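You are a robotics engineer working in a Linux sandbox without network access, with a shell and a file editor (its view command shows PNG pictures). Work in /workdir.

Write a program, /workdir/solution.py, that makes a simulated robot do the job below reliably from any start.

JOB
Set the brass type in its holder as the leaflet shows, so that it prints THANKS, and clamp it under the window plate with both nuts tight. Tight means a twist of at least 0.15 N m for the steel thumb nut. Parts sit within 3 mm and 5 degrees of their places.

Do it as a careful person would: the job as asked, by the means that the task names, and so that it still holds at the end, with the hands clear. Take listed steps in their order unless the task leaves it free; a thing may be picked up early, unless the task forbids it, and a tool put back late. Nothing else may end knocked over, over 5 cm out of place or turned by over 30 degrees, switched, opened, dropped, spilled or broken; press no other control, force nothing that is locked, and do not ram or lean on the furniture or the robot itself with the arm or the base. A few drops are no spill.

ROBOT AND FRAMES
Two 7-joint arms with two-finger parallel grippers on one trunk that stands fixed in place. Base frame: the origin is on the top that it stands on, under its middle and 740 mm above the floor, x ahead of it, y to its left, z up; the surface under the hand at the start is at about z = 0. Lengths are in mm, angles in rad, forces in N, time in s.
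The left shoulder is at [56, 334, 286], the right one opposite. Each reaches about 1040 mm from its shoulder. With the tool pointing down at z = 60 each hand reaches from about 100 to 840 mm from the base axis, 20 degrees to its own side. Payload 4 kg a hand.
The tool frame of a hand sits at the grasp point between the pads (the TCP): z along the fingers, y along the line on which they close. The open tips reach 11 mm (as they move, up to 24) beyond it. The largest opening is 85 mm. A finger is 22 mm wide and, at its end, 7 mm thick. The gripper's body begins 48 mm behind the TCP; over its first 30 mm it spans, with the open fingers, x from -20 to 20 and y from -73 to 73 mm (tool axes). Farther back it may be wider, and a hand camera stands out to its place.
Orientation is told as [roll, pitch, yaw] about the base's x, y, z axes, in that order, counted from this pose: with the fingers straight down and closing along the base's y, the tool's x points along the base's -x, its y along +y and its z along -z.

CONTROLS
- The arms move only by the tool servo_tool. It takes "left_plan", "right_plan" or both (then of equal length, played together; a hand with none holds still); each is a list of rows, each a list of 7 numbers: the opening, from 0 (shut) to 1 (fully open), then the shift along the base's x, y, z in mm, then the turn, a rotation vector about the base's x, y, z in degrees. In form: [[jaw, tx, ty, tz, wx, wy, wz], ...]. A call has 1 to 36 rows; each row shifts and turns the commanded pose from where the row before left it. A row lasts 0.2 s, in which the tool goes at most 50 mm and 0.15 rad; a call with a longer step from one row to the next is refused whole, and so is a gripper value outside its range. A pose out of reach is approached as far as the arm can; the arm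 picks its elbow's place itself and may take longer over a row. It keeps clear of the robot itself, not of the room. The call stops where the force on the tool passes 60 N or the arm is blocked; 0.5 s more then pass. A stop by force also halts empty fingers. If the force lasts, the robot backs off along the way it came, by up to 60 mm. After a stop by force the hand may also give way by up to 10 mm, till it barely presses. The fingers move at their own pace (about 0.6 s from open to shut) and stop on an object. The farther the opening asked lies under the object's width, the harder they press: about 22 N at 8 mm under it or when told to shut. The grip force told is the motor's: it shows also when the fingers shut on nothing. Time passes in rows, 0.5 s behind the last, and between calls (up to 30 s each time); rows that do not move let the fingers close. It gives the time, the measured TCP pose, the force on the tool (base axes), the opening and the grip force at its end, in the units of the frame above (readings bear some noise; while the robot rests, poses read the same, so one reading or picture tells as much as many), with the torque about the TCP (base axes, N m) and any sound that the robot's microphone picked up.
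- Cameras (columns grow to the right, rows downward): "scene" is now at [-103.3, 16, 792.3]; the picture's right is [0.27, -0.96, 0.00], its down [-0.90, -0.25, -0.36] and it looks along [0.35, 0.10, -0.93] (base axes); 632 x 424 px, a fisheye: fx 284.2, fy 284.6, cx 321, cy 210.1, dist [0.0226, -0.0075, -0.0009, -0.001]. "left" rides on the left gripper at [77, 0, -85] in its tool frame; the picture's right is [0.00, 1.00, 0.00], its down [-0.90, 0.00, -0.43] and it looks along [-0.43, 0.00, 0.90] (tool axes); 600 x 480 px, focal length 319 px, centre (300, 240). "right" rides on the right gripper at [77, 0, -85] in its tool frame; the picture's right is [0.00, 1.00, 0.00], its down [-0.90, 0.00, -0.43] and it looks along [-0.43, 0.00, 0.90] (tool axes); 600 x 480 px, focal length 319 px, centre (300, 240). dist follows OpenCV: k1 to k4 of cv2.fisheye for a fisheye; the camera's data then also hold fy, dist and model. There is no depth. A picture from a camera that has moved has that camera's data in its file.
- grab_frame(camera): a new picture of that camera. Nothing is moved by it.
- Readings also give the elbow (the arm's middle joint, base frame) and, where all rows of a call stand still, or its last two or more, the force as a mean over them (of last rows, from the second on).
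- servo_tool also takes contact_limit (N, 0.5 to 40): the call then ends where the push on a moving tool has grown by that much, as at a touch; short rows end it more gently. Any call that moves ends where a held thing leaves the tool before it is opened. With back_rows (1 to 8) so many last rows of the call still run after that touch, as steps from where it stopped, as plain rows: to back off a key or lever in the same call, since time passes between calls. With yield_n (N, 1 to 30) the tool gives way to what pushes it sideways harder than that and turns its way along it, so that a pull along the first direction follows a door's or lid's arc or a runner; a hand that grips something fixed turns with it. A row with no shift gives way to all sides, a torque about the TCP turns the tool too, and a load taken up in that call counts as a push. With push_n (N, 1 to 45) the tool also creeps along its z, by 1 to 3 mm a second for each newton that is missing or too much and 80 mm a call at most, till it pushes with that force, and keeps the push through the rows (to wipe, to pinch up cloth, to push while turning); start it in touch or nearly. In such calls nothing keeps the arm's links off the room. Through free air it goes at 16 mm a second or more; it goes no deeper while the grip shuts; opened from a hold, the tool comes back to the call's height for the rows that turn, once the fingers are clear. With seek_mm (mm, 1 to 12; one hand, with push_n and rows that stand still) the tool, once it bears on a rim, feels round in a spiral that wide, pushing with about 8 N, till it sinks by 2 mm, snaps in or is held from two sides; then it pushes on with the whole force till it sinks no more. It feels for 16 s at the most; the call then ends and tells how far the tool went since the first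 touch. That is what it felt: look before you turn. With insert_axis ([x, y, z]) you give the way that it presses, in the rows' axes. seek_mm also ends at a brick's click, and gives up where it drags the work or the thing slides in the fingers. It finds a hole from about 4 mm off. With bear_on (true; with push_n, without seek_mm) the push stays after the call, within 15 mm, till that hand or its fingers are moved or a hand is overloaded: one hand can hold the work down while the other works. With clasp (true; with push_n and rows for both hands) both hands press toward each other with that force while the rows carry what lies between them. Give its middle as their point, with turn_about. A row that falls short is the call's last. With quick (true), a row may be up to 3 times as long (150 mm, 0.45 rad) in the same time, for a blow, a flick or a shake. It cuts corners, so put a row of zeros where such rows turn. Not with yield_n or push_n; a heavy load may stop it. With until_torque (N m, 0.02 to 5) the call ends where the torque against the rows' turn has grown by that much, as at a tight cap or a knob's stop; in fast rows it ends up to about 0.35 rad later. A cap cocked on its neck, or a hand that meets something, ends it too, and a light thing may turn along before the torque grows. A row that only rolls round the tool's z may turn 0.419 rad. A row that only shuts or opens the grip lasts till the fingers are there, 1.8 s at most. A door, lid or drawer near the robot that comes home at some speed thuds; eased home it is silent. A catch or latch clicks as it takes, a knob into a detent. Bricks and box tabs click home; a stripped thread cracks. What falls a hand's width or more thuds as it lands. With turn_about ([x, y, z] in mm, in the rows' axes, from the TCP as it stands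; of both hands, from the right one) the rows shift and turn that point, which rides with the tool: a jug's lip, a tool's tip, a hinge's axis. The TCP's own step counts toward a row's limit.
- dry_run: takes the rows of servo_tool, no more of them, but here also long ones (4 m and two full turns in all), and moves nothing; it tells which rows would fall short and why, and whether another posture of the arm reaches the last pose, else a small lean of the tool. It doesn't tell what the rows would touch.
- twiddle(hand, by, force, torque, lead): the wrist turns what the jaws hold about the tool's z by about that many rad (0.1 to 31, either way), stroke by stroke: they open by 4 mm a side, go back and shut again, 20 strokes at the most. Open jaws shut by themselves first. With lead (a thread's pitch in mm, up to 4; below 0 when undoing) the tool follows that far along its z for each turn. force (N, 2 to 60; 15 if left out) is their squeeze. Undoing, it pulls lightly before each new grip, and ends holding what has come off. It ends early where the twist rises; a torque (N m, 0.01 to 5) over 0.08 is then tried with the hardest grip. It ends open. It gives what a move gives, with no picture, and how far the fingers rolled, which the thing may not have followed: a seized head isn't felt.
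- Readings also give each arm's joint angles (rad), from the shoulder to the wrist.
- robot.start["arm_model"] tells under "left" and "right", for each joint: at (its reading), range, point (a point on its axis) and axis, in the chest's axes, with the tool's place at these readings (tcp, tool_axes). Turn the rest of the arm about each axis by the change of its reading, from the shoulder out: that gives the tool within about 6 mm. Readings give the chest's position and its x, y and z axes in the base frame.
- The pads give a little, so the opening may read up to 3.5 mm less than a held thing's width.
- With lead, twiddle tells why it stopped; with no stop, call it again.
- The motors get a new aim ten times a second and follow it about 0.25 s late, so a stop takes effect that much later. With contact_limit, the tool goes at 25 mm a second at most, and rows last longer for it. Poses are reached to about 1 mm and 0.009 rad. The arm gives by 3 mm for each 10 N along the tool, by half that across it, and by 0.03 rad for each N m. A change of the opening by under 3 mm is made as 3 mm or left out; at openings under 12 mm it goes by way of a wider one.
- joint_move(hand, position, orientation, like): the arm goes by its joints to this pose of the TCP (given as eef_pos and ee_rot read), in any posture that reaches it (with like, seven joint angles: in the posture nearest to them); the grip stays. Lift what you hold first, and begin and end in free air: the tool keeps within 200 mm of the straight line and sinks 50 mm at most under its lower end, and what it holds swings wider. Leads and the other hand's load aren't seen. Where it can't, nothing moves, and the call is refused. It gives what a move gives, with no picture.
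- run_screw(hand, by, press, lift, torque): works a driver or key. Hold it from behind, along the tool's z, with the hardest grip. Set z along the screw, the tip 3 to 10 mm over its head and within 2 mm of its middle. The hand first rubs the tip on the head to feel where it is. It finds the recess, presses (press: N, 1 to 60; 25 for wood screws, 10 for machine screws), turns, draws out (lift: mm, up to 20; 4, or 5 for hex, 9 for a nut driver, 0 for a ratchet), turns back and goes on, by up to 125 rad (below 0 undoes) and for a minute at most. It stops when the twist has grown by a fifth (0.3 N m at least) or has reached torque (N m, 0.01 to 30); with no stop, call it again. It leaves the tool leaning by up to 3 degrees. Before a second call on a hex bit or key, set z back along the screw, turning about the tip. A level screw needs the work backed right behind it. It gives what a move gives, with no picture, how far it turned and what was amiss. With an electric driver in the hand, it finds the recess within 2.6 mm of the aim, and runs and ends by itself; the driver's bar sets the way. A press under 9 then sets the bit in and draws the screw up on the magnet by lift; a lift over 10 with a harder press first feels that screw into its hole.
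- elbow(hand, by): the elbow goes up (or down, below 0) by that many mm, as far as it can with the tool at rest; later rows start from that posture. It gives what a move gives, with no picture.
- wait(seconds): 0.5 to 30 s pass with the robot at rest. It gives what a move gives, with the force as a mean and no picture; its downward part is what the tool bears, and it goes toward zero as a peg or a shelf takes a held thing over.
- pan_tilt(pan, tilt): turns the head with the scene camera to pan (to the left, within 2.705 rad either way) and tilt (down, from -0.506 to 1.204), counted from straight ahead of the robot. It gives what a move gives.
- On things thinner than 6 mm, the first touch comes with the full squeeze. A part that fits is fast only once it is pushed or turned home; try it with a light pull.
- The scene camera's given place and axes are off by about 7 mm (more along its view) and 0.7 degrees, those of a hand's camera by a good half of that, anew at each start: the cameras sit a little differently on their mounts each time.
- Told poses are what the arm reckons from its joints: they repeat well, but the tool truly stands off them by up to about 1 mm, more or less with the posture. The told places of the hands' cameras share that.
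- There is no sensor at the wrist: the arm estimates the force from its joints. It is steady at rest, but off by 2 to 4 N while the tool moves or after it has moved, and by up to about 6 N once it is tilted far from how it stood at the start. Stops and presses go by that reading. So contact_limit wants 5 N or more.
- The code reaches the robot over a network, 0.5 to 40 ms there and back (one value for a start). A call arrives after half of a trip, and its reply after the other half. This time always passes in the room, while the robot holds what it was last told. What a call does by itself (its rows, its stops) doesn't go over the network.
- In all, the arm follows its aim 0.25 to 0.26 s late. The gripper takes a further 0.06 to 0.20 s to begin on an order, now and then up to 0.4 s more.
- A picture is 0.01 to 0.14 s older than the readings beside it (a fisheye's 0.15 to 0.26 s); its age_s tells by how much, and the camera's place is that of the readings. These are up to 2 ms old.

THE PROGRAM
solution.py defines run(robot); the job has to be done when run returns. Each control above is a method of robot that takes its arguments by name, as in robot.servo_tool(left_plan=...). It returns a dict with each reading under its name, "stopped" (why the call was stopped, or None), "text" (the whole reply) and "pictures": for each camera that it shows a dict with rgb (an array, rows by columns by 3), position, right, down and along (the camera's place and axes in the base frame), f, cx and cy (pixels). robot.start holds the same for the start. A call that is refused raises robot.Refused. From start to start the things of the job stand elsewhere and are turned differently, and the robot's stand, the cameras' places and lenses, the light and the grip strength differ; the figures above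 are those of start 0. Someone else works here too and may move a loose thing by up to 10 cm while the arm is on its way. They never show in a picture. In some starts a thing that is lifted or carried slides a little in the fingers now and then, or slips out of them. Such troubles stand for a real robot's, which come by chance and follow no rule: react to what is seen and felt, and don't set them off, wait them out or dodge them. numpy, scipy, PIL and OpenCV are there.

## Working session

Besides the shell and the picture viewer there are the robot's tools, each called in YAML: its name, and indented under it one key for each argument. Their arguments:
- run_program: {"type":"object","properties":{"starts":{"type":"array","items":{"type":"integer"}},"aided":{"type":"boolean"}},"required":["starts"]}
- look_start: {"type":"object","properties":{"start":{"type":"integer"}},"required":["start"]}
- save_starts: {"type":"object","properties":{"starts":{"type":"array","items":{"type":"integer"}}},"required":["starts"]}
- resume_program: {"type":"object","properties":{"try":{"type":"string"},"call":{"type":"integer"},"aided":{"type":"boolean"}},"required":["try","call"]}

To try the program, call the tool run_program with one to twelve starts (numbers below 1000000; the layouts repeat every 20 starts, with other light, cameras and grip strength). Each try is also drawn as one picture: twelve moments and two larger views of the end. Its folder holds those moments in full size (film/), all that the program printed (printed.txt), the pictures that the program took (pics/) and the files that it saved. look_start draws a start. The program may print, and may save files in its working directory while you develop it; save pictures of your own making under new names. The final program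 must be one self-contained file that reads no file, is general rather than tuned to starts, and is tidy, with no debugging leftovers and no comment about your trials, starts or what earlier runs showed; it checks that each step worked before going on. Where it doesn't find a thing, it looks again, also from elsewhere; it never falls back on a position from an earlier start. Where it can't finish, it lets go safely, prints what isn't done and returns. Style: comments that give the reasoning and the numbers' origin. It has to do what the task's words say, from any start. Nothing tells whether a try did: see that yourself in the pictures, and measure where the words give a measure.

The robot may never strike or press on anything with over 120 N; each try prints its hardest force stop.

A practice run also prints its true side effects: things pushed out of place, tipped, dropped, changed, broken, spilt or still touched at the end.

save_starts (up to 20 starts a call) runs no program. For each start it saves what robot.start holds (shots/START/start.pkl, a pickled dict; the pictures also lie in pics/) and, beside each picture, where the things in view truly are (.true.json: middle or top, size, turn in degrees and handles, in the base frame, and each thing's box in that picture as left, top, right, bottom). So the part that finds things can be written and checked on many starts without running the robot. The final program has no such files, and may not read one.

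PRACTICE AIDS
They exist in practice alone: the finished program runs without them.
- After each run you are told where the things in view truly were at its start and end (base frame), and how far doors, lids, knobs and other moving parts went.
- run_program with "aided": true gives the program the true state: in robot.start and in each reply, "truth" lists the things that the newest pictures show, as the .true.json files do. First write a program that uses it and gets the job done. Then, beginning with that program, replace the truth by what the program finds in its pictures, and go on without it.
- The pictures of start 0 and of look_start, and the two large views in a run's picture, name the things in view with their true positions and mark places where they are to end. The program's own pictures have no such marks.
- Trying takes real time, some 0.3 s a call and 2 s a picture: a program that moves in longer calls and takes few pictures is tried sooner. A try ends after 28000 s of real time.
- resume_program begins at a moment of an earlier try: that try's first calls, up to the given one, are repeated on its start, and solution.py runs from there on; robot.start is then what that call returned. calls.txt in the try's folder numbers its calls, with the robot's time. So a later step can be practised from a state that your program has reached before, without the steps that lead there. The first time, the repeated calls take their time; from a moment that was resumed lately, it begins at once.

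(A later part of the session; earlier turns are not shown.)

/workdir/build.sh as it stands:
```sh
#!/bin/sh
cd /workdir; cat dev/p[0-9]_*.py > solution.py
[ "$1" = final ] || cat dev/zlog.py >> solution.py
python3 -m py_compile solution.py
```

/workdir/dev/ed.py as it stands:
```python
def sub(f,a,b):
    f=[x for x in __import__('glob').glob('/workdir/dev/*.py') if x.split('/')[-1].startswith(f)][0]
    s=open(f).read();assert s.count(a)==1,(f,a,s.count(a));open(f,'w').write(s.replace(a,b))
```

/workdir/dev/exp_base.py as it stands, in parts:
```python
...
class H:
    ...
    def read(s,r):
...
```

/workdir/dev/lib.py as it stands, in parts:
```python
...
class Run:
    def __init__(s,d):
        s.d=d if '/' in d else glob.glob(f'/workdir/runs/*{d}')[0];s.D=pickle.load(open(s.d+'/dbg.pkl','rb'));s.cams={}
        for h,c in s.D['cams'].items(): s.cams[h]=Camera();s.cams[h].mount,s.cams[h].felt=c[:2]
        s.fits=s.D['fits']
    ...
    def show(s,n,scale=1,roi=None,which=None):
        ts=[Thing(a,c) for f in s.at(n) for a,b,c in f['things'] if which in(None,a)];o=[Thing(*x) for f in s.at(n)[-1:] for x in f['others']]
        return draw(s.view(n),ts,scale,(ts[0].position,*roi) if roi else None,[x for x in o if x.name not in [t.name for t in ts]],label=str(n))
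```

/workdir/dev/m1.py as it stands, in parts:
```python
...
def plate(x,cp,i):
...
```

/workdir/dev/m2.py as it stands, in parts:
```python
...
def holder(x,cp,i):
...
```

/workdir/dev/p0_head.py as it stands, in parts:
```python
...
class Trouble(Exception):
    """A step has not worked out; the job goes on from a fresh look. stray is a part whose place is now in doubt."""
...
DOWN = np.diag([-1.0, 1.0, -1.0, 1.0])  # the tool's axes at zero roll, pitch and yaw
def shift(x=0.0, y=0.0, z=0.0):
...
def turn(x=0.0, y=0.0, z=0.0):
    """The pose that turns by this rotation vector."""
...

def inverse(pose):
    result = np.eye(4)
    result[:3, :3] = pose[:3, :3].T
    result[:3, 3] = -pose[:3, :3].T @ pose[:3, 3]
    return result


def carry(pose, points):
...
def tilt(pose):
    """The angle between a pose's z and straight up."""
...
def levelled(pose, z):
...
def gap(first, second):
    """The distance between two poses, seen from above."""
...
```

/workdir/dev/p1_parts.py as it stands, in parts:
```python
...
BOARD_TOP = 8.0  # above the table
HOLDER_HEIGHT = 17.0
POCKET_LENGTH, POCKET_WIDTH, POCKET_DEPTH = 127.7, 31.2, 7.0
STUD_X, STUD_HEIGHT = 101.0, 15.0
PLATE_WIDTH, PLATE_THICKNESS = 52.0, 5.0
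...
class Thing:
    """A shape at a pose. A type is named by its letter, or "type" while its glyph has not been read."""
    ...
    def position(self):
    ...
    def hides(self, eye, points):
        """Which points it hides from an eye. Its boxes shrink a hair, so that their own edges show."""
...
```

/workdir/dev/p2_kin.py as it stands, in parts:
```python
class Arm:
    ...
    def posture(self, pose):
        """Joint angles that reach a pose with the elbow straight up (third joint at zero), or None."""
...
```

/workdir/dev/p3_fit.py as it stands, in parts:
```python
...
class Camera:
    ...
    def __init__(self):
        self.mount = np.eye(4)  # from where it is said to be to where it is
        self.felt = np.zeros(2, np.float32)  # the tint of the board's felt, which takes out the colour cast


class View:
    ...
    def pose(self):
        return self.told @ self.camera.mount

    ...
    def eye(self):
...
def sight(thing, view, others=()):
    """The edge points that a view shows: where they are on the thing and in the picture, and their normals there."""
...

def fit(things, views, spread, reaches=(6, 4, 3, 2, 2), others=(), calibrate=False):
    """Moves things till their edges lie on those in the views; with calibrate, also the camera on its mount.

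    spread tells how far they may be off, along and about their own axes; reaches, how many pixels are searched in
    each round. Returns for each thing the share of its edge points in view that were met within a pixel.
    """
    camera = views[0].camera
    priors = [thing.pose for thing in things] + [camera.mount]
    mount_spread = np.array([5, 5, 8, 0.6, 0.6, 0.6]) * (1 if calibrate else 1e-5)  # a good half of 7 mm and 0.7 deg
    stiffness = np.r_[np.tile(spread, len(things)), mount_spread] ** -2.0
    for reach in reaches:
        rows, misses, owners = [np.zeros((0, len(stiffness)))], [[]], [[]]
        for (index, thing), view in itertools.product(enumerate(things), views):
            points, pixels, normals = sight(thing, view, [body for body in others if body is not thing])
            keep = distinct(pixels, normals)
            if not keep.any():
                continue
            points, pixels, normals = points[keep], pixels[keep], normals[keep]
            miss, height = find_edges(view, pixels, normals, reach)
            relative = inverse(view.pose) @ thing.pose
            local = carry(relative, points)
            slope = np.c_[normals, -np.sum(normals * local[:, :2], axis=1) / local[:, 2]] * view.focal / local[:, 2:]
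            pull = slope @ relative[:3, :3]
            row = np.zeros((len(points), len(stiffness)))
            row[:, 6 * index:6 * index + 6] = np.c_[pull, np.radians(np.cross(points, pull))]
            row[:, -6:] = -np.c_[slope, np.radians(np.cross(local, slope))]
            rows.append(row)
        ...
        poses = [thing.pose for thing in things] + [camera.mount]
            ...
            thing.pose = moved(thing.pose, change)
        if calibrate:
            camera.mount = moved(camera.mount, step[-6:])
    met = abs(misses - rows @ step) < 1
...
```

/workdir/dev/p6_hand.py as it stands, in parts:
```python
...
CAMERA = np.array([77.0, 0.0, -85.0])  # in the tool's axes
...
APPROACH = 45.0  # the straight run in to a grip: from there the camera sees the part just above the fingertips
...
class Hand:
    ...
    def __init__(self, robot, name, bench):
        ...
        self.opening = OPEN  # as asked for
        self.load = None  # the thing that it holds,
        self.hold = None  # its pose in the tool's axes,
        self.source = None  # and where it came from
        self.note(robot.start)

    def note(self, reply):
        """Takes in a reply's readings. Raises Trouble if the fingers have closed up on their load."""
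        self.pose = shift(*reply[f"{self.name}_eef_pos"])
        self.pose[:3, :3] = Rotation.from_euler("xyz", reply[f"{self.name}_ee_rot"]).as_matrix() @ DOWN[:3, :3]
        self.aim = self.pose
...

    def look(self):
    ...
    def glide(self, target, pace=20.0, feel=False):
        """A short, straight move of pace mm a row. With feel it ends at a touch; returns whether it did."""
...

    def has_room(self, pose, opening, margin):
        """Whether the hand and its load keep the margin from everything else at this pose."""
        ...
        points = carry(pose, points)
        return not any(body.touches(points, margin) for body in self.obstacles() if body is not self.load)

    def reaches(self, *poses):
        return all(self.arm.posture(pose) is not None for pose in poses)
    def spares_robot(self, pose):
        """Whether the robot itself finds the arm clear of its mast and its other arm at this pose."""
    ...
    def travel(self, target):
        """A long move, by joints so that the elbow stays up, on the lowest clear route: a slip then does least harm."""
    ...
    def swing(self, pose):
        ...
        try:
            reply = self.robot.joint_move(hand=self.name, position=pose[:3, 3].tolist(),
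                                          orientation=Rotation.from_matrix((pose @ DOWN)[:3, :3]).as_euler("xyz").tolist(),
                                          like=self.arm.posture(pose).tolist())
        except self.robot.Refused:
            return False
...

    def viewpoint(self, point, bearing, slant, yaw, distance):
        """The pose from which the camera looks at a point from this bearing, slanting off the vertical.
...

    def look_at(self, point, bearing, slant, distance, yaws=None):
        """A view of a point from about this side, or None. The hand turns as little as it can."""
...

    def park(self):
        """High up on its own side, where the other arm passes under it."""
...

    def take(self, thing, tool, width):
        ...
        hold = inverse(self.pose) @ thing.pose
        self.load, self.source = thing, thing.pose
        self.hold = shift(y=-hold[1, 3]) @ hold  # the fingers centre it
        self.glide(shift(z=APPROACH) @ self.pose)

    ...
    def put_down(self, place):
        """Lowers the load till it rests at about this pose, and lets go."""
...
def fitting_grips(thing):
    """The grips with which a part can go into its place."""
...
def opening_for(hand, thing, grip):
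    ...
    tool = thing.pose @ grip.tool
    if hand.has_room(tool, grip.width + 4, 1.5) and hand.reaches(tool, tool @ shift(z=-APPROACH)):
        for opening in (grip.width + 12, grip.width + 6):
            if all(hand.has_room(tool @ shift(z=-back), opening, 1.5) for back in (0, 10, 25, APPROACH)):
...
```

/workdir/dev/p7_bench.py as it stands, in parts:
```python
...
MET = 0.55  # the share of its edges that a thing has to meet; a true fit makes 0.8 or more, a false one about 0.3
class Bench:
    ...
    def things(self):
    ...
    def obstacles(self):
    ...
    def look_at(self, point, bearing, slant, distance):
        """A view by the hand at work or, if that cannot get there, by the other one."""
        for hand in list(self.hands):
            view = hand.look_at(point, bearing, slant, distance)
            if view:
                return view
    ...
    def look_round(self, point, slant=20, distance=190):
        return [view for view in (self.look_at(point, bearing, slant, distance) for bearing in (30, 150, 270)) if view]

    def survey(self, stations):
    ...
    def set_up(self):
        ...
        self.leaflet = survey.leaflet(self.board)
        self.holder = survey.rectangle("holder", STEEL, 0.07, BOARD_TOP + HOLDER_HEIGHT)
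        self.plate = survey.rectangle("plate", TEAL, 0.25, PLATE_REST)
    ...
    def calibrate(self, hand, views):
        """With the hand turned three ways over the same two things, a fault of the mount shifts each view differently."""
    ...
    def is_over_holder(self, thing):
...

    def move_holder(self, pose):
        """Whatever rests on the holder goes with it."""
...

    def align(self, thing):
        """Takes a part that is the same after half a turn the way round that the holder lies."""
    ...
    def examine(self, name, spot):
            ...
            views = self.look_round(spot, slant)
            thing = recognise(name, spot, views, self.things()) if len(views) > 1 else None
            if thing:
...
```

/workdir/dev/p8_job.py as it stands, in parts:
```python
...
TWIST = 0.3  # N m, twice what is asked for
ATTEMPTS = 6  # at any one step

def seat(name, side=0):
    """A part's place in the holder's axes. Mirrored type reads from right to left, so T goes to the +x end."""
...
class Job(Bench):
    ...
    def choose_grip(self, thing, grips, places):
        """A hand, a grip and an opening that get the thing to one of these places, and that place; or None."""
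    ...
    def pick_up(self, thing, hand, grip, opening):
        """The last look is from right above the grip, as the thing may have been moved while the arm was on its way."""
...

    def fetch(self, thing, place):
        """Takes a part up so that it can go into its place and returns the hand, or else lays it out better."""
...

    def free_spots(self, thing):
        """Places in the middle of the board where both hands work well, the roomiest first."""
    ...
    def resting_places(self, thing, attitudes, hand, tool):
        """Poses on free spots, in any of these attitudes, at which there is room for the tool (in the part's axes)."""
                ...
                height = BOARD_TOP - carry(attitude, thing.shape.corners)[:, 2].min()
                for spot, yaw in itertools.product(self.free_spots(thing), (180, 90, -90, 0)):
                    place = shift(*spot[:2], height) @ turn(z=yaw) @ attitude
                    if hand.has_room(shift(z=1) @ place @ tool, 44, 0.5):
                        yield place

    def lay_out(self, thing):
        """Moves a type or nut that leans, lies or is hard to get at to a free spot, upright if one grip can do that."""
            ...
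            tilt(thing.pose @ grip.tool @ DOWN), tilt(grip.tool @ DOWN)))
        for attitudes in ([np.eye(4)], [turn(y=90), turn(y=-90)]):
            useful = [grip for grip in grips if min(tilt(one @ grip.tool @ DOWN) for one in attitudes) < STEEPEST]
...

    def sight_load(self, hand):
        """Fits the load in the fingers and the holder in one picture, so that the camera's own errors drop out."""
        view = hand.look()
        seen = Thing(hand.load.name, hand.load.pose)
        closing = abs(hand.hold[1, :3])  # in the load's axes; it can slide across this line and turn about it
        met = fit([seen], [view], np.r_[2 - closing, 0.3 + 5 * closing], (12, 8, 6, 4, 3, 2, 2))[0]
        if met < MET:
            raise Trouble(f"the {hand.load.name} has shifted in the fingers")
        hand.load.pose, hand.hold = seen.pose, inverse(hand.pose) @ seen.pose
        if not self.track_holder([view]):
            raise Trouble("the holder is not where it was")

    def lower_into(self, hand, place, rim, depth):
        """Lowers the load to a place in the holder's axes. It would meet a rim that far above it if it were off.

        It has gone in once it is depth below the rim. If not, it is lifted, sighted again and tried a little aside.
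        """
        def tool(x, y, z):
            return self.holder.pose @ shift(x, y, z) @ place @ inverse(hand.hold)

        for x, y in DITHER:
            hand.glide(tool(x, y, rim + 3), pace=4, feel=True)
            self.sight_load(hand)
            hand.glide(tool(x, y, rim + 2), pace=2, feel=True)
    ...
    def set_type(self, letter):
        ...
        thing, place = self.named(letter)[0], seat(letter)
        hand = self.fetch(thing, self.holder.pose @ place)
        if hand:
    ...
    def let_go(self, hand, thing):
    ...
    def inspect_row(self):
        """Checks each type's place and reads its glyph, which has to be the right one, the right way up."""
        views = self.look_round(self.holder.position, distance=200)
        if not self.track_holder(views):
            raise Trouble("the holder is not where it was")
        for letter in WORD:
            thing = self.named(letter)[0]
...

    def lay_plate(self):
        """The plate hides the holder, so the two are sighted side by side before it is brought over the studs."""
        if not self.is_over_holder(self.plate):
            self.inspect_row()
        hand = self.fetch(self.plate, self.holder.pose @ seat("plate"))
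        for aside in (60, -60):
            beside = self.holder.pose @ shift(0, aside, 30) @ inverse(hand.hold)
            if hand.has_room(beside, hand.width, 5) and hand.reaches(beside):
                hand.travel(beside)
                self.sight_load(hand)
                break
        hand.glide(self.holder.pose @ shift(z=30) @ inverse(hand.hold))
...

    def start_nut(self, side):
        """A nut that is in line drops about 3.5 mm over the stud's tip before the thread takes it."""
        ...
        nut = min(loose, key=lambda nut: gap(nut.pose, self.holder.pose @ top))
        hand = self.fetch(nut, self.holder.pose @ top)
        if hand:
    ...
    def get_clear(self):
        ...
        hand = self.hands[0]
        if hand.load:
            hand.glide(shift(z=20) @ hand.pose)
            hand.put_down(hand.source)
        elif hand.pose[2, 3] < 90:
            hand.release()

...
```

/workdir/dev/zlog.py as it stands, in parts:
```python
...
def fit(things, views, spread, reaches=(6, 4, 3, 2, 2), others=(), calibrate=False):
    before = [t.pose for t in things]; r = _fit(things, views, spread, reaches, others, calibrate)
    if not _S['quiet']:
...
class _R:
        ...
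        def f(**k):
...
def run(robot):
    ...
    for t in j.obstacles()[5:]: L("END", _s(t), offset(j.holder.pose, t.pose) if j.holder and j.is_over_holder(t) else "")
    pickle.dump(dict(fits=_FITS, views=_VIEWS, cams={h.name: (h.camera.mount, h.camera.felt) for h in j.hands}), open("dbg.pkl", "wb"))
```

View /workdir/w/a.png

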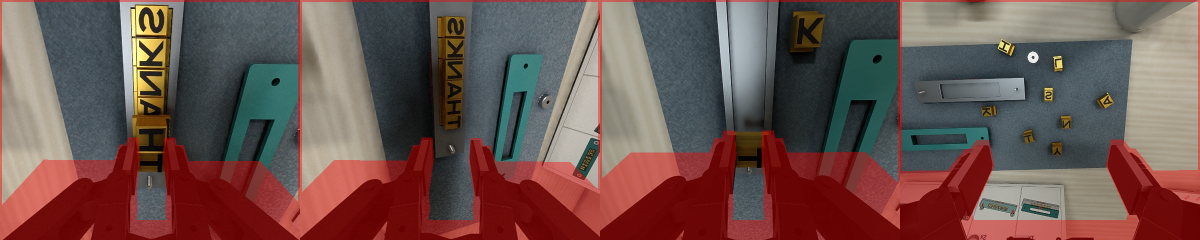

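```bash
cd /workdir; python3 - <<'E'
exec(open('dev/ed.py').read())
sub('p0_','''def inverse(pose):
    result = np.eye(4)
    result[:3, :3] = pose[:3, :3].T
    result[:3, 3] = -pose[:3, :3].T @ pose[:3, 3]
    return result
''','''def inverse(pose):
    return np.linalg.inv(pose)
''')
sub('p3_','''        self.felt = np.zeros''','''        self.bias = np.eye(4)  # from the base frame as its arm reckons it to the one that both arms share
        self.felt = np.zeros''')
sub('p3_','return self.told @ self.camera.mount','return self.camera.bias @ self.told @ self.camera.mount')
sub('p3_','others=(), calibrate=False):','others=(), riders=(), calibrate=False):')
sub('p3_','''each round. Returns for each thing the share of its edge points in view that were met within a pixel.
''','''each round. Riders move as one with a single thing and add their edges to it. Returns for each thing the share
    of its edge points in view that were met within a pixel.
''')
sub('p3_','''        for (index, thing), view in itertools.product(enumerate(things), views):
            points, pixels, normals = sight(thing, view, [body for body in others if body is not thing])
''','''        for (index, thing), rider, view in itertools.product(enumerate(things), (None, *riders), views):
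            member = rider or thing
            points, pixels, normals = sight(member, view, [body for body in others if body is not member])
''')
sub('p3_','''            points, pixels, normals = points[keep], pixels[keep], normals[keep]
''','''            points, pixels, normals = carry(inverse(thing.pose) @ member.pose, points[keep]), pixels[keep], normals[keep]
''')
sub('p3_','''        if calibrate:
            camera.mount =''','''        for rider in riders:
            rider.pose = things[0].pose @ inverse(poses[0]) @ rider.pose
        if calibrate:
            camera.mount =''')
sub('p6_','''        self.pose = shift(*reply[f"{self.name}_eef_pos"])
''','''        self.pose = self.camera.bias @ shift(*reply[f"{self.name}_eef_pos"])
''')
sub('p6_','''        try:
            reply = self.robot.joint_move(hand=self.name, position=pose[:3, 3].tolist(),
                                          orientation=Rotation.from_matrix((pose @ DOWN)[:3, :3]).as_euler("xyz").tolist(),
''','''        told = inverse(self.camera.bias) @ pose @ DOWN
        try:
            reply = self.robot.joint_move(hand=self.name, position=told[:3, 3].tolist(),
                                          orientation=Rotation.from_matrix(told[:3, :3]).as_euler("xyz").tolist(),
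''')
s=open('dev/p6_hand.py').read();a=s.index('    def look_at');b=s.index('    def park')
open('dev/p6_hand.py','w').write(s[:a]+'''    def effort(self, pose):
        """The widest turn of a joint on the way to a pose, in rad; endless if it is out of reach."""
        angles = self.arm.posture(pose)
        return np.inf if angles is None else abs(angles - self.angles).max()

    def look_at(self, point, bearing, slant, distance, yaws=range(0, 360, 40)):
        """A view of a point from about this side, or None."""
        others, above = [body for body in self.obstacles() if body is not self.load], point + np.array([[0, 0, 45]])
        for angle, aside in itertools.product((slant, 0.6 * slant), (0, 30, -30, 60, -60)):
            poses = [self.viewpoint(point, bearing + aside, angle, yaw, distance) for yaw in yaws]
            if any(body.hides(carry(poses[0], CAMERA), above)[0] for body in others):
                continue
            for pose in sorted(poses, key=self.effort):
                if self.has_room(pose, self.width, 12) and self.reaches(pose):
                    self.make_way()
                    if self.spares_robot(pose):
                        self.travel(pose)
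                        return self.look()
        return None

'''+s[b:])
sub('p6_','''    if hand.has_room(tool, grip.width + 4, 1.5) and hand.reaches(tool, tool @ shift(z=-APPROACH)):
''','''    if hand.has_room(tool, grip.width, 0.8, but=thing) and hand.reaches(tool, tool @ shift(z=-APPROACH)):
''')
sub('p6_','def has_room(self, pose, opening, margin):','def has_room(self, pose, opening, margin, but=None):')
sub('p6_','for body in self.obstacles() if body is not self.load)\n\n    def reaches','for body in self.obstacles() if body not in (self.load, but))\n\n    def reaches')
sub('p6_','''        self.hold = None  # its pose in the tool's axes,
        self.source = None  # and where it came from
''','''        self.hold = None  # and its pose in the tool's axes
''')
sub('p6_','self.load = None  # the thing that it holds,','self.load = None  # the thing that it holds')
sub('p6_','''        self.load, self.source = thing, thing.pose
        self.hold = shift(y=-hold[1, 3]) @ hold  # the fingers centre it
''','''        self.load, self.hold = thing, shift(y=-hold[1, 3]) @ hold  # the fingers centre it
''')
sub('p1_','HOLDER_HEIGHT = 17.0\n','HOLDER_HEIGHT = 17.0\nHOLDER_TOP = BOARD_TOP + HOLDER_HEIGHT\n')
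s=open('dev/p7_bench.py').read().replace('BOARD_TOP + HOLDER_HEIGHT','HOLDER_TOP');open('dev/p7_bench.py','w').write(s)
sub('p7_','''        return [view for view in (self.look_at(point, bearing, slant, distance) for bearing in (30, 150, 270)) if view]
''','''        """Views from three sides, or from two where there is little room; all by one hand, as they then agree best."""
        for hand in list(self.hands):
            views = list(filter(None, [hand.look_at(point, bearing, slant, distance) for bearing in (30, 150, 270)]))
            if len(views) > 1:
                return views
        return []
''')
sub('p7_','''        for hand in list(self.hands):
            self.calibrate(hand, [view for view in survey.views if view.camera is hand.camera])
''','''        shared = None
        for hand in list(self.hands):
            self.calibrate(hand, [view for view in survey.views if view.camera is hand.camera])
            shared = shared or (*self.holder.position[:2], HOLDER_TOP)
            error = shift(*(shared - self.holder.position))  # each arm is off by about 1 mm in its own way
            hand.camera.bias, hand.pose = error @ hand.camera.bias, error @ hand.pose
            self.holder.pose, self.plate.pose = error @ self.holder.pose, error @ self.plate.pose
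''')
s=open('dev/p7_bench.py').read();a=s.index('    def move_holder');b=s.index('    def align')
open('dev/p7_bench.py','w').write(s[:a]+'''    def assembly(self):
        """The holder and all that rests on it."""
        return [thing for thing in self.things() if self.is_over_holder(thing) and thing is not self.hands[0].load]

    def move_holder(self, pose):
        change = pose @ inverse(self.holder.pose)
        for thing in self.assembly():
            thing.pose = change @ thing.pose

    def track_holder(self, views):
        """Follows the holder by its edges; under the plate, also by the parts on it. Raises Trouble if it is gone."""
        members = [self.holder]
        if self.is_over_holder(self.plate):
            members = [thing for thing in self.assembly() if thing.name != "nut"]
        levelling = levelled(self.holder.pose, HOLDER_TOP) @ inverse(self.holder.pose)
        seen = [Thing(thing.name, levelling @ thing.pose) for thing in members]
        others = seen + [thing for thing in self.things() if thing not in members]
        if fit(seen[:1], views, (3, 3, 0.5, 0.3, 0.3, 2), (10, 6, 4, 3, 2, 2), others, seen[1:])[0] < MET:
            raise Trouble("the holder is not where it was")
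        self.move_holder(seen[0].pose)

'''+s[b:])
sub('p7_',"if len(views) > 1 else None","if views else None")

s=open('dev/p8_job.py').read();a=s.index('    def fetch');b=s.index('    def free_spots')
s=s[:a]+'''    def fetch(self, thing, place, facing):
        """Takes a part up so that it can go into its place and returns the hand, or else lays it out better.

        If it can, it chooses the grip with which the camera will stand out along the holder's x to this side.
        """
        if tilt(thing.pose) < (25 if thing is self.plate else 3):
            grips = sorted(fitting_grips(thing), key=lambda grip: grip.cost - facing * grip.tool[0, 0])
            choice = self.choose_grip(thing, grips, lambda hand, grip: [self.holder.pose @ place])
            if choice:
                self.pick_up(thing, *choice[:3])
                return choice[0]
        self.lay_out(thing)
        return None

'''+s[b:]
a=s.index('    def sight_load');b=s.index('    def lower_into')
s=s[:a]+'''    def sight_load(self, hand):
        """Fits the load in the fingers and the holder in one picture, so that the camera's own errors drop out.

        One picture tells a small part's distance and lean only to about 1.5 mm and 2 degrees. So these are kept
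        from the pick as long as it has not slid; if it has, it is gripped afresh.
        """
        view, load = hand.look(), hand.load
        about_grip = 0.3 + 6 * abs(hand.hold[1, :3])  # it can turn only about the line between the pads
        free, firm = Thing(load.name, load.pose), Thing(load.name, load.pose)
        met = fit([free], [view], np.r_[3, 3, 3, about_grip], (16, 12, 8, 6, 4, 3, 2, 2))[0]
        if load is self.plate:
            seen, slid = free, abs(inverse(hand.pose) @ free.pose)[2, 2] < np.cos(np.radians(10))
        else:
            fit([firm], [view], (2, 2, 0.05, 0.1, 0.1, 0.3))
            seen, slid = firm, gap(firm.pose, load.pose) > 2 or tilt(inverse(load.pose) @ free.pose) > 4
        if met > MET:
            load.pose = (free if slid else seen).pose
            hand.hold = inverse(hand.pose) @ load.pose
        if slid or met < MET:
            raise Trouble(f"the {load.name} has slid in the fingers")
        self.track_holder([view])

'''+s[b:]
open('dev/p8_job.py','w').write(s)
sub('p8_','hand = self.fetch(thing, self.holder.pose @ place)','hand = self.fetch(thing, place, 1 if place[0, 3] > 20 else -1)  # so that an end of the holder is in view')
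sub('p8_','''        if not self.track_holder(views):
            raise Trouble("the holder is not where it was")
''','''        self.track_holder(views)
''')
sub('p8_','''            if not self.track_holder([view]):
                raise Trouble("the holder is not where it was")
''','''            self.track_holder([view])
''')
s=open('dev/p8_job.py').read();a=s.index('    def lay_plate');b=s.index('    def start_nut')
s=s[:a]+'''    def lay_plate(self):
        """The plate hides the holder, which is then followed by the glyphs in the window."""
        if not self.is_over_holder(self.plate):
            self.inspect_row()
        hand = self.fetch(self.plate, seat("plate"), 1)
        hand.travel(self.holder.pose @ shift(z=35) @ inverse(hand.hold))
        self.sight_load(hand)
        self.lower_into(hand, seat("plate"), STUD_HEIGHT, 12)
        self.let_go(hand, self.plate)

'''+s[b:]
open('dev/p8_job.py','w').write(s)
sub('p8_','hand = self.fetch(nut, self.holder.pose @ top)','hand = self.fetch(nut, top, -side)')
sub('p8_','''        if hand.load:
            hand.glide(shift(z=20) @ hand.pose)
            hand.put_down(hand.source)
''','''        if hand.load:
            hand.glide(shift(z=20) @ hand.pose)
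            places = self.resting_places(hand.load, RESTS, hand, inverse(hand.hold))
            hand.put_down(self.blocks.pose if hand.load is self.plate else next(places))
''')
sub('p8_','for attitudes in ([np.eye(4)], [turn(y=90), turn(y=-90)]):','for attitudes in (RESTS[:1], RESTS[1:]):')
sub('p8_','''ATTEMPTS = 6''','''RESTS = (turn(), turn(y=90), turn(y=-90))  # a type stands, or lies on one of its flat sides
ATTEMPTS = 6''')
sub('p8_','''                for spot, yaw in itertools.product(self.free_spots(thing), (180, 90, -90, 0)):
                    place = shift(*spot[:2], height) @ turn(z=yaw) @ attitude
                    if hand.has_room(shift(z=1) @ place @ tool, 44, 0.5):
                        yield place
''','''                for spot, yaw in itertools.product(self.free_spots(thing), (180, 90, -90, 0)):
                    place = shift(*spot[:2], height) @ turn(z=yaw) @ attitude
                    if hand.has_room(shift(z=1) @ place @ tool, 44, 0.5) and hand.reaches(place @ tool):
                        yield place
''')
sub('zlog','def fit(things, views, spread, reaches=(6, 4, 3, 2, 2), others=(), calibrate=False):','def fit(things, views, spread, reaches=(6, 4, 3, 2, 2), others=(), riders=(), calibrate=False):')
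sub('zlog','reaches, others, calibrate)','reaches, others, riders, calibrate)')
sub('zlog','met=r))','met=r, riders=[(t.name, t.pose) for t in riders]))')
sub('zlog','(h.camera.mount, h.camera.felt)','(h.camera.mount, h.camera.felt, h.camera.bias)')
sub('lib','s.cams[h].mount,s.cams[h].felt=c[:2]','s.cams[h].mount,s.cams[h].felt,s.cams[h].bias=c')
sub('lib',"for a,b,c in f['things'] if which in(None,a)];","for a,c in [(x[0],x[2]) for x in f['things']]+f['riders'] if which in(None,a)];")
E
./build.sh
```

```text
(no output)
```

run_program:
  starts: [1,2]

```text
start 1: the program ran to its end; ended at 1111 s after 449 calls; force stops 0; side effects: none; picture: runs/011_start1/film.png
truly, at the start (base frame, mm): type holder middle [225.0, -22.0, 24.0], turned -88.0 degrees; brass letter t type middle [334.0, 101.0, 20.0], turned 105.0 degrees; brass letter h type middle [138.0, 59.0, 20.0], turned -26.0 degrees; brass letter a type middle [250.0, 274.0, 20.0], turned -144.0 degrees; brass letter n type middle [300.0, 187.0, 20.0], turned -90.0 degrees; brass letter k type middle [272.0, 11.0, 20.0], turned -178.0 degrees; brass letter s type middle [236.0, 147.0, 20.0], turned -91.0 degrees; window plate middle [338.0, -109.0, 21.0], turned -88.0 degrees; steel thumb nut middle [158.0, 115.0, 13.0], turned 164.0 degrees; steel thumb nut middle [402.0, -68.0, 13.0], turned 141.0 degrees; stamp leaflet middle [564.0, -27.0, 133.0], turned -92.0 degrees; type project board middle [280.0, -21.0, 9.0], turned -88.0 degrees; brass letter y type middle [366.0, 167.0, 20.0], turned -87.0 degrees; floral paper pad middle [569.0, 520.0, 14.0], turned -97.0 degrees; script paper pad middle [574.0, 525.0, 5.0], turned -86.0 degrees; brass letter l type middle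 [170.0, 167.0, 20.0], turned -84.0 degrees
truly, at the end (base frame, mm): type holder middle [226.0, -22.0, 24.0], turned -88.0 degrees; brass letter t type middle [227.0, -76.0, 30.0], turned -88.0 degrees; brass letter h type middle [226.0, -55.0, 30.0], turned -88.0 degrees; brass letter a type middle [226.0, -33.0, 30.0], turned -88.0 degrees; brass letter n type middle [225.0, -10.0, 30.0], turned -88.0 degrees; brass letter k type middle [225.0, 11.0, 30.0], turned -88.0 degrees; brass letter s type middle [225.0, 32.0, 30.0], turned -89.0 degrees; window plate middle [225.0, -22.0, 28.0], turned -88.0 degrees; steel thumb nut middle [223.0, 79.0, 35.0], turned 63.0 degrees; steel thumb nut middle [228.0, -123.0, 35.0], turned 41.0 degrees
While trying to set the H: the H has slid in the fingers.
While trying to set the H: the H has slid in the fingers.
While trying to set the K: the K has slid in the fingers.
Done: THANKS is set and clamped.

start 2: the program ran to its end; ended at 5057 s after 1043 calls; force stops 0; side effects: none; picture: runs/011_start2/film.png
truly, at the start (base frame, mm): type holder middle [281.0, -31.0, 24.0], turned -90.0 degrees; brass letter t type middle [436.0, 48.0, 20.0], turned -75.0 degrees; brass letter h type middle [218.0, 81.0, 20.0], turned 162.0 degrees; brass letter a type middle [355.0, 238.0, 20.0], turned 58.0 degrees; brass letter n type middle [383.0, 64.0, 20.0], turned -20.0 degrees; brass letter k type middle [472.0, 140.0, 20.0], turned -116.0 degrees; brass letter s type middle [295.0, 278.0, 20.0], turned 72.0 degrees; window plate middle [390.0, -121.0, 21.0], turned -90.0 degrees; steel thumb nut middle [153.0, -167.0, 5.0], turned 69.0 degrees; steel thumb nut middle [333.0, -38.0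, 13.0], turned 59.0 degrees; stamp leaflet middle [616.0, -37.0, 133.0], turned -90.0 degrees; type project board middle [336.0, -31.0, 9.0], turned -90.0 degrees; brass letter y type middle [427.0, 153.0, 20.0], turned -89.0 degrees; brass letter l type middle [232.0, 160.0, 20.0], turned -86.0 degrees
truly, at the end (base frame, mm): type holder middle [281.0, -31.0, 24.0], turned -90.0 degrees; brass letter t type middle [281.0, -84.0, 30.0], turned -90.0 degrees; brass letter h type middle [281.0, -64.0, 30.0], turned 90.0 degrees; brass letter a type middle [281.0, -42.0, 30.0], turned -90.0 degrees; brass letter n type middle [280.0, -19.0, 30.0], turned -90.0 degrees; brass letter k type middle [280.0, 2.0, 30.0], turned -90.0 degrees; brass letter s type middle [280.0, 23.0, 30.0], turned 90.0 degrees; window plate middle [281.0, -30.0, 28.0], turned -90.0 degrees; steel thumb nut middle [281.0, 71.0, 35.0], turned -55.0 degrees; steel thumb nut middle [280.0, -132.0, 35.0], turned 146.0 degrees
While trying to look round: the left hand has no clear way.
While trying to set the A: the A has slid in the fingers.
While trying to set the N: the N has slid in the fingers.
While trying to set the N: the N has slid in the fingers.
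While trying to put the first nut on: the nut has slid in the fingers.
While trying to put the second nut on: the nut has slipped out of the fingers.
Not done: tighten the second nut
```

```bash
cd /workdir; cut -c1-190 runs/011_start1/log.txt | sed -n '/> lay_plate/,$p' | grep -v "choose_grip\|> confirm\|> take\|> release\|pick_up\|> sight"; 
```

```text
[ 345    544   521] > lay_plate
[ 345    544   521]  > inspect_row
[ 354    556   531]   fit holder[225.51 -20.73  25.33   0.11   0.05 -88.43] by [-0.29  0.11  0.33 -0.05  0.11  0.01] met 0.98 views [348, 351, 354]
[ 354    556   531]    fit T[227.03 -74.31  29.01   0.12  -0.04 -88.62] by [-0.48  0.05 -0.17  0.04 -0.01 -0.18] met 0.93 views [348, 351, 354]
[ 354    556   531]    fit H[226.09 -53.76  29.07   0.06   0.05 -88.66] by [-0.1   0.16 -0.14 -0.05 -0.02 -0.53] met 0.90 views [348, 351, 354]
[ 354    556   531]    fit A[225.44 -31.55  29.09  -0.12   0.14 -88.21] by [ 0.51  0.09 -0.17 -0.05 -0.1   0.44] met 0.88 views [348, 351, 354]
[ 354    556   531]    fit N[225.25  -9.09  29.39  -0.    -0.01 -87.82] by [ 0.91  0.14  0.07  0.06 -0.03  0.58] met 0.86 views [348, 351, 354]
[ 354    556   531]    fit K[224.9   12.29  29.31  -0.07  -0.17 -87.78] by [ 0.69 -0.04 -0.07  0.14 -0.09 -0.04] met 0.83 views [348, 351, 354]
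[ 354    556   531]    fit S[224.53  33.37  29.35   0.13  -0.04 -88.16] by [ 0.53 -0.04 -0.09  0.03  0.03  0.09] met 0.90 views [348, 351, 354]
[ 359    560   535]    fit plate[ 338.54 -108.55   22.73    0.07   -0.37  -88.43] by [ 0.66  0.88 -0.12  0.03  0.17 -0.01] met 0.90 views [359]
[ 360    560   536]    glide [ 338.3  -108.59   60.38    0.07   -0.37   91.57] miss [ 0.39  0.81  0.2   0.15 -0.05  0.07]  w64.0
[ 361    562   537]    glide [ 338.46 -108.56   35.38    0.07   -0.37   91.57] miss [ 0.14 -0.14 -0.1   0.15 -0.05  0.07]  w64.0
[ 363    565   541]    glide [ 338.7  -108.7    80.47    0.13   -0.51   91.5 ] miss [-0.19 -0.51 -0.7  -0.    0.    0.  ]  w52.0
[ 365    567   544]   fit plate[224.98 -20.92  60.27   0.34   0.15 -88.52] by [-0.09 -0.31 -0.06  0.    0.11  0.02] met 0.97 views [365]
[ 365    567   544]   fit holder[225.46 -20.77  25.21  -0.1    0.12 -88.47] by [ 0.04 -0.05  0.21 -0.12 -0.1  -0.04] met 0.82 views [365]
[ 365    567   544]  > lower_into right [0. 0. 5. 0. 0. 0.] 15.00 12
[ 366    569   546]   glide [225.82 -20.91  61.02  -0.15  -0.03  91.44] miss [-0.3  -0.18 -0.06  0.15  0.07  0.06]  w52.0
[ 367    569   546]    fit plate[225.62 -20.82  48.43  -0.15  -0.04 -88.54] by [ 0.38 -0.11  0.16  0.01  0.03 -0.01] met 0.99 views [367]
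[ 367    569   546]    fit holder[225.48 -20.71  24.76   0.09   0.03 -88.46] by [-0.06  0.02 -0.24 -0.03  0.09  0.01] met 0.70 views [367]
[ 368    570   547]   glide [225.89 -20.58  59.41   0.01  -0.1   91.46] miss [ 0.12  0.19 -0.17  0.07  0.24  0.08]  w52.0
[ 369    574   554]   glide [225.88 -20.55  39.91   0.01  -0.1   91.46] miss [-0.14 -0.33 -2.76  0.18 -0.11  0.08] TOUCH w52.0
[ 371    576   557]   glide [225.98 -20.5   87.67   0.12  -0.28  91.39] miss [ 0.39  0.48 -0.4  -0.   -0.06  0.  ]  w62.1
[ 372    576   558]  fit holder[225.37 -21.06  25.12   0.06  -0.04 -88.39] by [ 0.34 -0.12  0.12  0.04  0.06  0.07] met 0.77 views [372]
[ 372    576   558]   fit plate[225.74 -21.06  30.12   0.1   -0.05 -88.43] by [ 0.17  0.01 -0.    0.01  0.04  0.04] met 0.86 views [372]
[ 372    576   558] > start_nut 1
[ 377    593   569]    fit nut[401.94 -66.82  13.05  -0.01  -0.01  -0.  ] by [ 0.49 -0.17  0.05 -0.01 -0.01 -0.  ] met 0.72 views [377]
[ 378    593   570]    glide [401.93 -66.81  59.42  -0.01  -0.01  -0.  ] miss [-0.97 -0.19  0.45  0.28 -0.16 -0.29]  w33.9
[ 379    595   571]    glide [401.94 -66.81  34.42  -0.01  -0.01  -0.  ] miss [ 0.84 -0.09 -0.25 -0.12  0.01 -0.29]  w33.9
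[ 381    598   576]    glide [401.2  -66.9   79.77   0.17   0.     0.29] miss [-0.4  -0.3  -0.2   0.06  0.06  0.  ]  w22.1
[ 383    604   585]   fit nut[ 227.77 -120.83   65.49    1.59   -0.18  -88.29] by [-1.12 -0.36  1.95  0.01  1.6   0.  ] met 1.00 views [383]
[ 383    604   585]   fit nut[ 227.83 -122.47   63.55   -0.01   -0.22  -88.29] by [ 0.52 -0.36  0.    0.   -0.    0.  ] met 0.87 views [383]
[ 383    604   585]   fit holder[225.45 -20.71  25.21  -0.06  -0.01 -88.43] by [-0.34  0.09  0.21  0.01 -0.06 -0.04] met 0.77 views [383]
[ 383    604   585]  > lower_into right [101.    0.   16.5   0.    0.    0. ] 3.50 1.50
[ 384    605   587]   glide [ 228.47 -120.36   70.04   -0.04   -0.19  -88.15] miss [-0.22 -0.67  0.36  0.07  0.39  0.26]  w22.1
[ 385    605   588]    fit nut[ 227.58 -119.86   50.02    1.68    0.09  -88.69] by [-1.89  0.11  2.07  0.02  1.35 -0.  ] met 1.00 views [385]
[ 385    605   588]    fit nut[ 227.56 -121.54   47.94    0.33    0.08  -88.69] by [-0.2   0.06  0.   -0.   -0.   -0.  ] met 0.87 views [385]
[ 385    605   588]    fit holder[225.76 -20.7   25.09   0.01  -0.01 -88.46] by [-0.01  0.31  0.09  0.01  0.01 -0.03] met 0.88 views [385]
[ 386    606   589]   glide [ 228.68 -120.6    68.8     0.03   -0.19  -88.17] miss [-0.2   0.02  0.03  0.3  -0.31  0.23]  w22.1
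[ 387    608   594]   glide [ 228.68 -120.6    60.8     0.03   -0.19  -88.17] miss [-0.3   0.02 -2.07 -0.1  -0.14 -0.28] TOUCH w22.1
[ 387    608   594]  > twirl right nut[ 228.54 -122.02   41.15   -0.13   -0.11  -88.18]
[ 388    671   713]   twiddle {'stopped': None, 'fingers rolled': 17.279, 'strokes': 6}  [228.8, -122.8, 58.9] 33.9
[ 389    672   714]   glide [ 228.8  -122.8   105.07    0.29    0.01    1.72] miss [ 0.6  -0.08 -0.4   0.23 -0.23  0.06]  w33.9
[ 389    672   714] > start_nut -1
[ 396    701   733]    fit nut[157.39 115.92  13.01  -0.01   0.01  -0.  ] by [-0.1  -0.53  0.01 -0.01  0.01  0.  ] met 0.89 views [396]
[ 397    702   734]    glide [157.4  115.93  59.38  -0.01   0.01 180.  ] miss [-0.3  -0.17 -0.19 -0.11 -0.1  -0.09]  w33.9
[ 398    704   735]    glide [157.39 115.93  34.38  -0.01   0.01 180.  ] miss [ 0.01 -0.37  0.51  0.01  0.19  0.21]  w33.9
[ 400    706   738]    glide [157.4  116.5   79.07  -0.    -0.17 179.79] miss [ 0.   0.3 -0.5  0.   0.  -0. ]  w22.7
[ 402    710   744]   fit nut[223.14  79.26  64.07  -0.44  -0.01 -88.18] by [ 1.16 -0.5   0.46 -0.   -0.51 -0.  ] met 0.98 views [402]
[ 402    710   744]   fit nut[223.13  79.64  63.61   0.07   0.01 -88.18] by [ 0.78 -0.49  0.   -0.   -0.   -0.  ] met 1.00 views [402]
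[ 402    710   745]   fit holder[225.35 -20.96  24.86  -0.01  -0.07 -88.48] by [ 0.25 -0.42 -0.14  0.07 -0.01 -0.02] met 0.69 views [402]
[ 402    710   745]  > lower_into right [-101.     0.    16.5    0.     0.     0. ] 3.50 1.50
[ 403    712   746]   glide [223.08  80.8   68.9   -0.19  -0.09  91.32] miss [ 0.49  0.29 -0.17 -0.08 -0.08  0.22]  w22.7
[ 404    712   747]    fit nut[222.25  78.51  49.11  -1.24  -0.04 -88.69] by [ 1.03 -0.09  1.1   0.02 -1.31 -0.  ] met 1.00 views [404]
[ 404    712   747]    fit nut[222.24  79.43  48.01   0.07   0.01 -88.69] by [ 0.11 -0.08  0.    0.   -0.   -0.  ] met 1.00 views [404]
[ 404    712   747]    fit holder[225.35 -21.11  24.89  -0.17  -0.11 -88.47] by [ 0.15 -0.   -0.11  0.11 -0.18  0.  ] met 0.77 views [404]
[ 405    713   748]   glide [223.13  80.88  67.64  -0.35  -0.12  91.32] miss [-0.02  0.23 -0.63  0.06  0.27  0.22]  w22.7
[ 406    715   752]   glide [223.15  80.86  59.64  -0.35  -0.12  91.32] miss [ 0.17  0.25 -2.73  0.06  0.27  0.22] TOUCH w22.7
[ 406    715   752]  > twirl right nut[222.41  79.64  41.32  -0.45  -0.18 -88.69]
[ 407    786   870]   twiddle {'stopped': None, 'fingers rolled': 16.406, 'strokes': 6}  [223.5, 79.4, 58.9] 34.4
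[ 408    787   871]   glide [223.5   79.4  105.07  -0.11   0.23  50.88] miss [ 0.11  0.3  -0.3   0.   -0.11 -0.  ]  w34.4
[ 408    787   871] > tighten 1
[ 413    799   881]  fit holder[225.88 -20.45  25.15   0.11   0.03 -88.48] by [-0.64  0.54  0.15 -0.02  0.11 -0.  ] met 0.73 views [413]
[ 413    799   881]  fit nut[ 228.64 -121.81   39.12    0.1     0.04  -88.19] by [ 0.01  0.    0.9  -0.   -0.   -0.  ] met 0.87 views [413]
[ 414    800   882]  glide [ 228.66 -121.87   75.49    0.1     0.04  -88.19] miss [ 0.09 -0.76  0.42 -0.03  0.02 -0.19]  w34.4
[ 415    801   883]  glide [ 228.65 -121.84   60.49    0.1     0.04  -88.19] miss [-0.17  0.24  0.22 -0.03  0.02 -0.19]  w34.4
[ 415    801   883]  > twirl right nut[ 228.64 -121.81   39.12    0.1     0.04  -88.19]
[ 416    864   995]   twiddle {'stopped': None, 'fingers rolled': 17.279, 'strokes': 6}  [228.8, -122.8, 56.3] 34.7
[ 417    865   996]   glide [ 228.8  -122.8   102.47    0.8     0.13    1.2 ] miss [-0.18 -1.21  0.38 -0.11  0.   -0.  ]  w34.7
[ 424    888  1013]  fit holder[226.33 -20.76  25.01   0.07   0.21 -89.12] by [ 0.32  0.44  0.01 -0.21  0.08 -0.64] met 0.59 views [424]
[ 424    888  1013]  fit nut[ 228.21 -122.1    36.25   -0.05    0.2   -88.84] by [-0.03  0.22  0.01 -0.01 -0.02  0.  ] met 0.70 views [424]
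[ 425    890  1014]  glide [ 228.33 -122.07   72.62   -0.05    0.2   -88.84] miss [-0.42 -0.84  0.15 -0.31 -0.18 -0.14]  w34.7
[ 426    891  1015]  glide [ 228.28 -122.08   57.62   -0.05    0.2   -88.84] miss [ 0.28  0.13  0.45  0.09 -0.35 -0.14]  w34.7
[ 426    891  1015]  > twirl right nut[ 228.21 -122.1    36.25   -0.05    0.2   -88.84]
[ 427    918  1073]   twiddle {'stopped': 'the twist at the wrist rose to the torque asked for', 'fingers rolled': 3.63, 'strokes': 4}  [229.1, -122.2, 55.4] 33.3
[ 428    919  1075]   glide [ 229.1  -122.2   101.57    0.      0.    109.89] miss [ 0.38  0.14  0.    0.   -0.11 -0.  ]  w33.3
[ 428    919  1075]  < twirl the twist at the wrist rose to the torque asked for
[ 428    919  1075] > tighten -1
[ 433    925  1079]  fit holder[225.67 -21.01  24.5    0.     0.5  -88.2 ] by [ 0.24 -0.66 -0.5  -0.5   0.01  0.92] met 0.65 views [433]
[ 433    925  1079]  fit nut[222.85  79.67  38.37   0.18   0.65 -88.42] by [ 0.02  0.46 -0.58 -0.03  0.    0.  ] met 0.94 views [433]
[ 434    926  1080]  glide [223.26  79.56  74.74   0.18   0.65  91.58] miss [ 0.35  0.27 -0.63  0.13 -0.21  0.25]  w33.3
[ 435    927  1081]  glide [223.09  79.61  59.74   0.18   0.65  91.58] miss [ 0.02 -0.41  0.06  0.13 -0.21  0.25]  w33.3
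[ 435    927  1081]  > twirl right nut[222.85  79.67  38.37   0.18   0.65 -88.42]
[ 436    999  1197]   twiddle {'stopped': None, 'fingers rolled': 16.406, 'strokes': 6}  [223.5, 79.2, 56.8] 33.9
[ 437   1000  1198]   glide [223.5   79.2  102.97   1.    -0.21  51.4 ] miss [ 0.52 -0.29 -0.81 -0.12  0.   -0.11]  w33.9
[ 444   1036  1222]  fit holder[225.53 -20.76  24.75   0.08   0.38 -88.06] by [-0.26 -0.13 -0.25 -0.38  0.09  0.14] met 0.64 views [444]
[ 444   1036  1222]  fit nut[222.8   79.87  35.99   0.08  -0.09 -88.28] by [ 0.05  0.35 -1.05 -0.03  0.   -0.  ] met 1.00 views [444]
[ 445   1037  1223]  glide [222.74  79.82  72.37   0.08  -0.09  91.72] miss [ 0.22  0.05  0.49 -0.09 -0.04 -0.07]  w33.9
[ 446   1038  1224]  glide [222.76  79.84  57.37   0.08  -0.09  91.72] miss [-0.16 -0.14  0.49 -0.09 -0.04 -0.07]  w33.9
[ 446   1038  1224]  > twirl right nut[222.8   79.87  35.99   0.08  -0.09 -88.28]
[ 447   1098  1327]   twiddle {'stopped': 'the twist at the wrist rose to the torque asked for', 'fingers rolled': 6.754, 'strokes': 7}  [223.1, 79.4, 55.0] 33.9
[ 448   1099  1329]   glide [223.1   79.4  101.17   0.42   0.55 167.02] miss [ 0.32  0.54 -0.51  0.   -0.    0.  ]  w33.9
[ 448   1099  1329]  < twirl the twist at the wrist rose to the torque asked for
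[ 448   1099  1329] > get_clear
[ 449   1111  1337] PRINT Done: THANKS is set and clamped.
[ 449   1111  1337] END board[280.21 -19.81   8.     0.     0.    91.6 ] 
[ 449   1111  1337] END leaflet[467.91 -19.81   0.    -2.16 -61.96  -2.  ] 
[ 449   1111  1337] END blocks[ 337.64 -107.91   23.      0.      0.     91.58] 
[ 449   1111  1337] END holder[225.53 -20.76  24.75   0.08   0.38 -88.06] [ 0.  0.  0.  0. -0. -0.]
[ 449   1111  1337] END plate[225.94 -20.76  29.75   0.11   0.38 -88.1 ] [ 0.01  0.37  5.    0.01  0.04 -0.04]
[ 449   1111  1337] END T[227.43 -74.33  28.45   0.1    0.29 -88.25] [53.6   0.05  3.78  0.09  0.02 -0.19]
[ 449   1111  1337] END S[224.22  33.33  28.75   0.1    0.29 -87.79] [-54.11   0.5    3.92   0.09   0.02   0.27]
[ 449   1111  1337] END Y[365.27 167.57  19.     0.     0.   -86.96] 
[ 449   1111  1337] END L[170.26 168.86  19.     0.     0.   -84.13] 
[ 449   1111  1337] END N[225.22  -9.12  28.81  -0.03   0.32 -87.45] [-11.65   0.05   4.04   0.06  -0.11   0.61]
[ 449   1111  1337] END A[225.55 -31.58  28.52  -0.15   0.47 -87.84] [10.81 -0.37  3.78 -0.1  -0.23  0.22]
[ 449   1111  1337] END nut[ 229.32 -122.05   35.37    0.01    0.17  -87.78] [101.34   0.28  10.77   0.21  -0.08   0.28]
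[ 449   1111  1337] END nut[222.8   79.87  35.29   0.     0.   -88.28] [-100.68    0.6    10.39    0.38   -0.09   -0.22]
[ 449   1111  1337] END H[226.35 -53.79  28.51   0.03   0.38 -88.29] [33.03 -0.33  3.8   0.   -0.04 -0.23]
[ 449   1111  1337] END K[224.74  12.26  28.72  -0.1    0.16 -87.41] [-33.03   0.3    3.91   0.22  -0.19   0.65]
```

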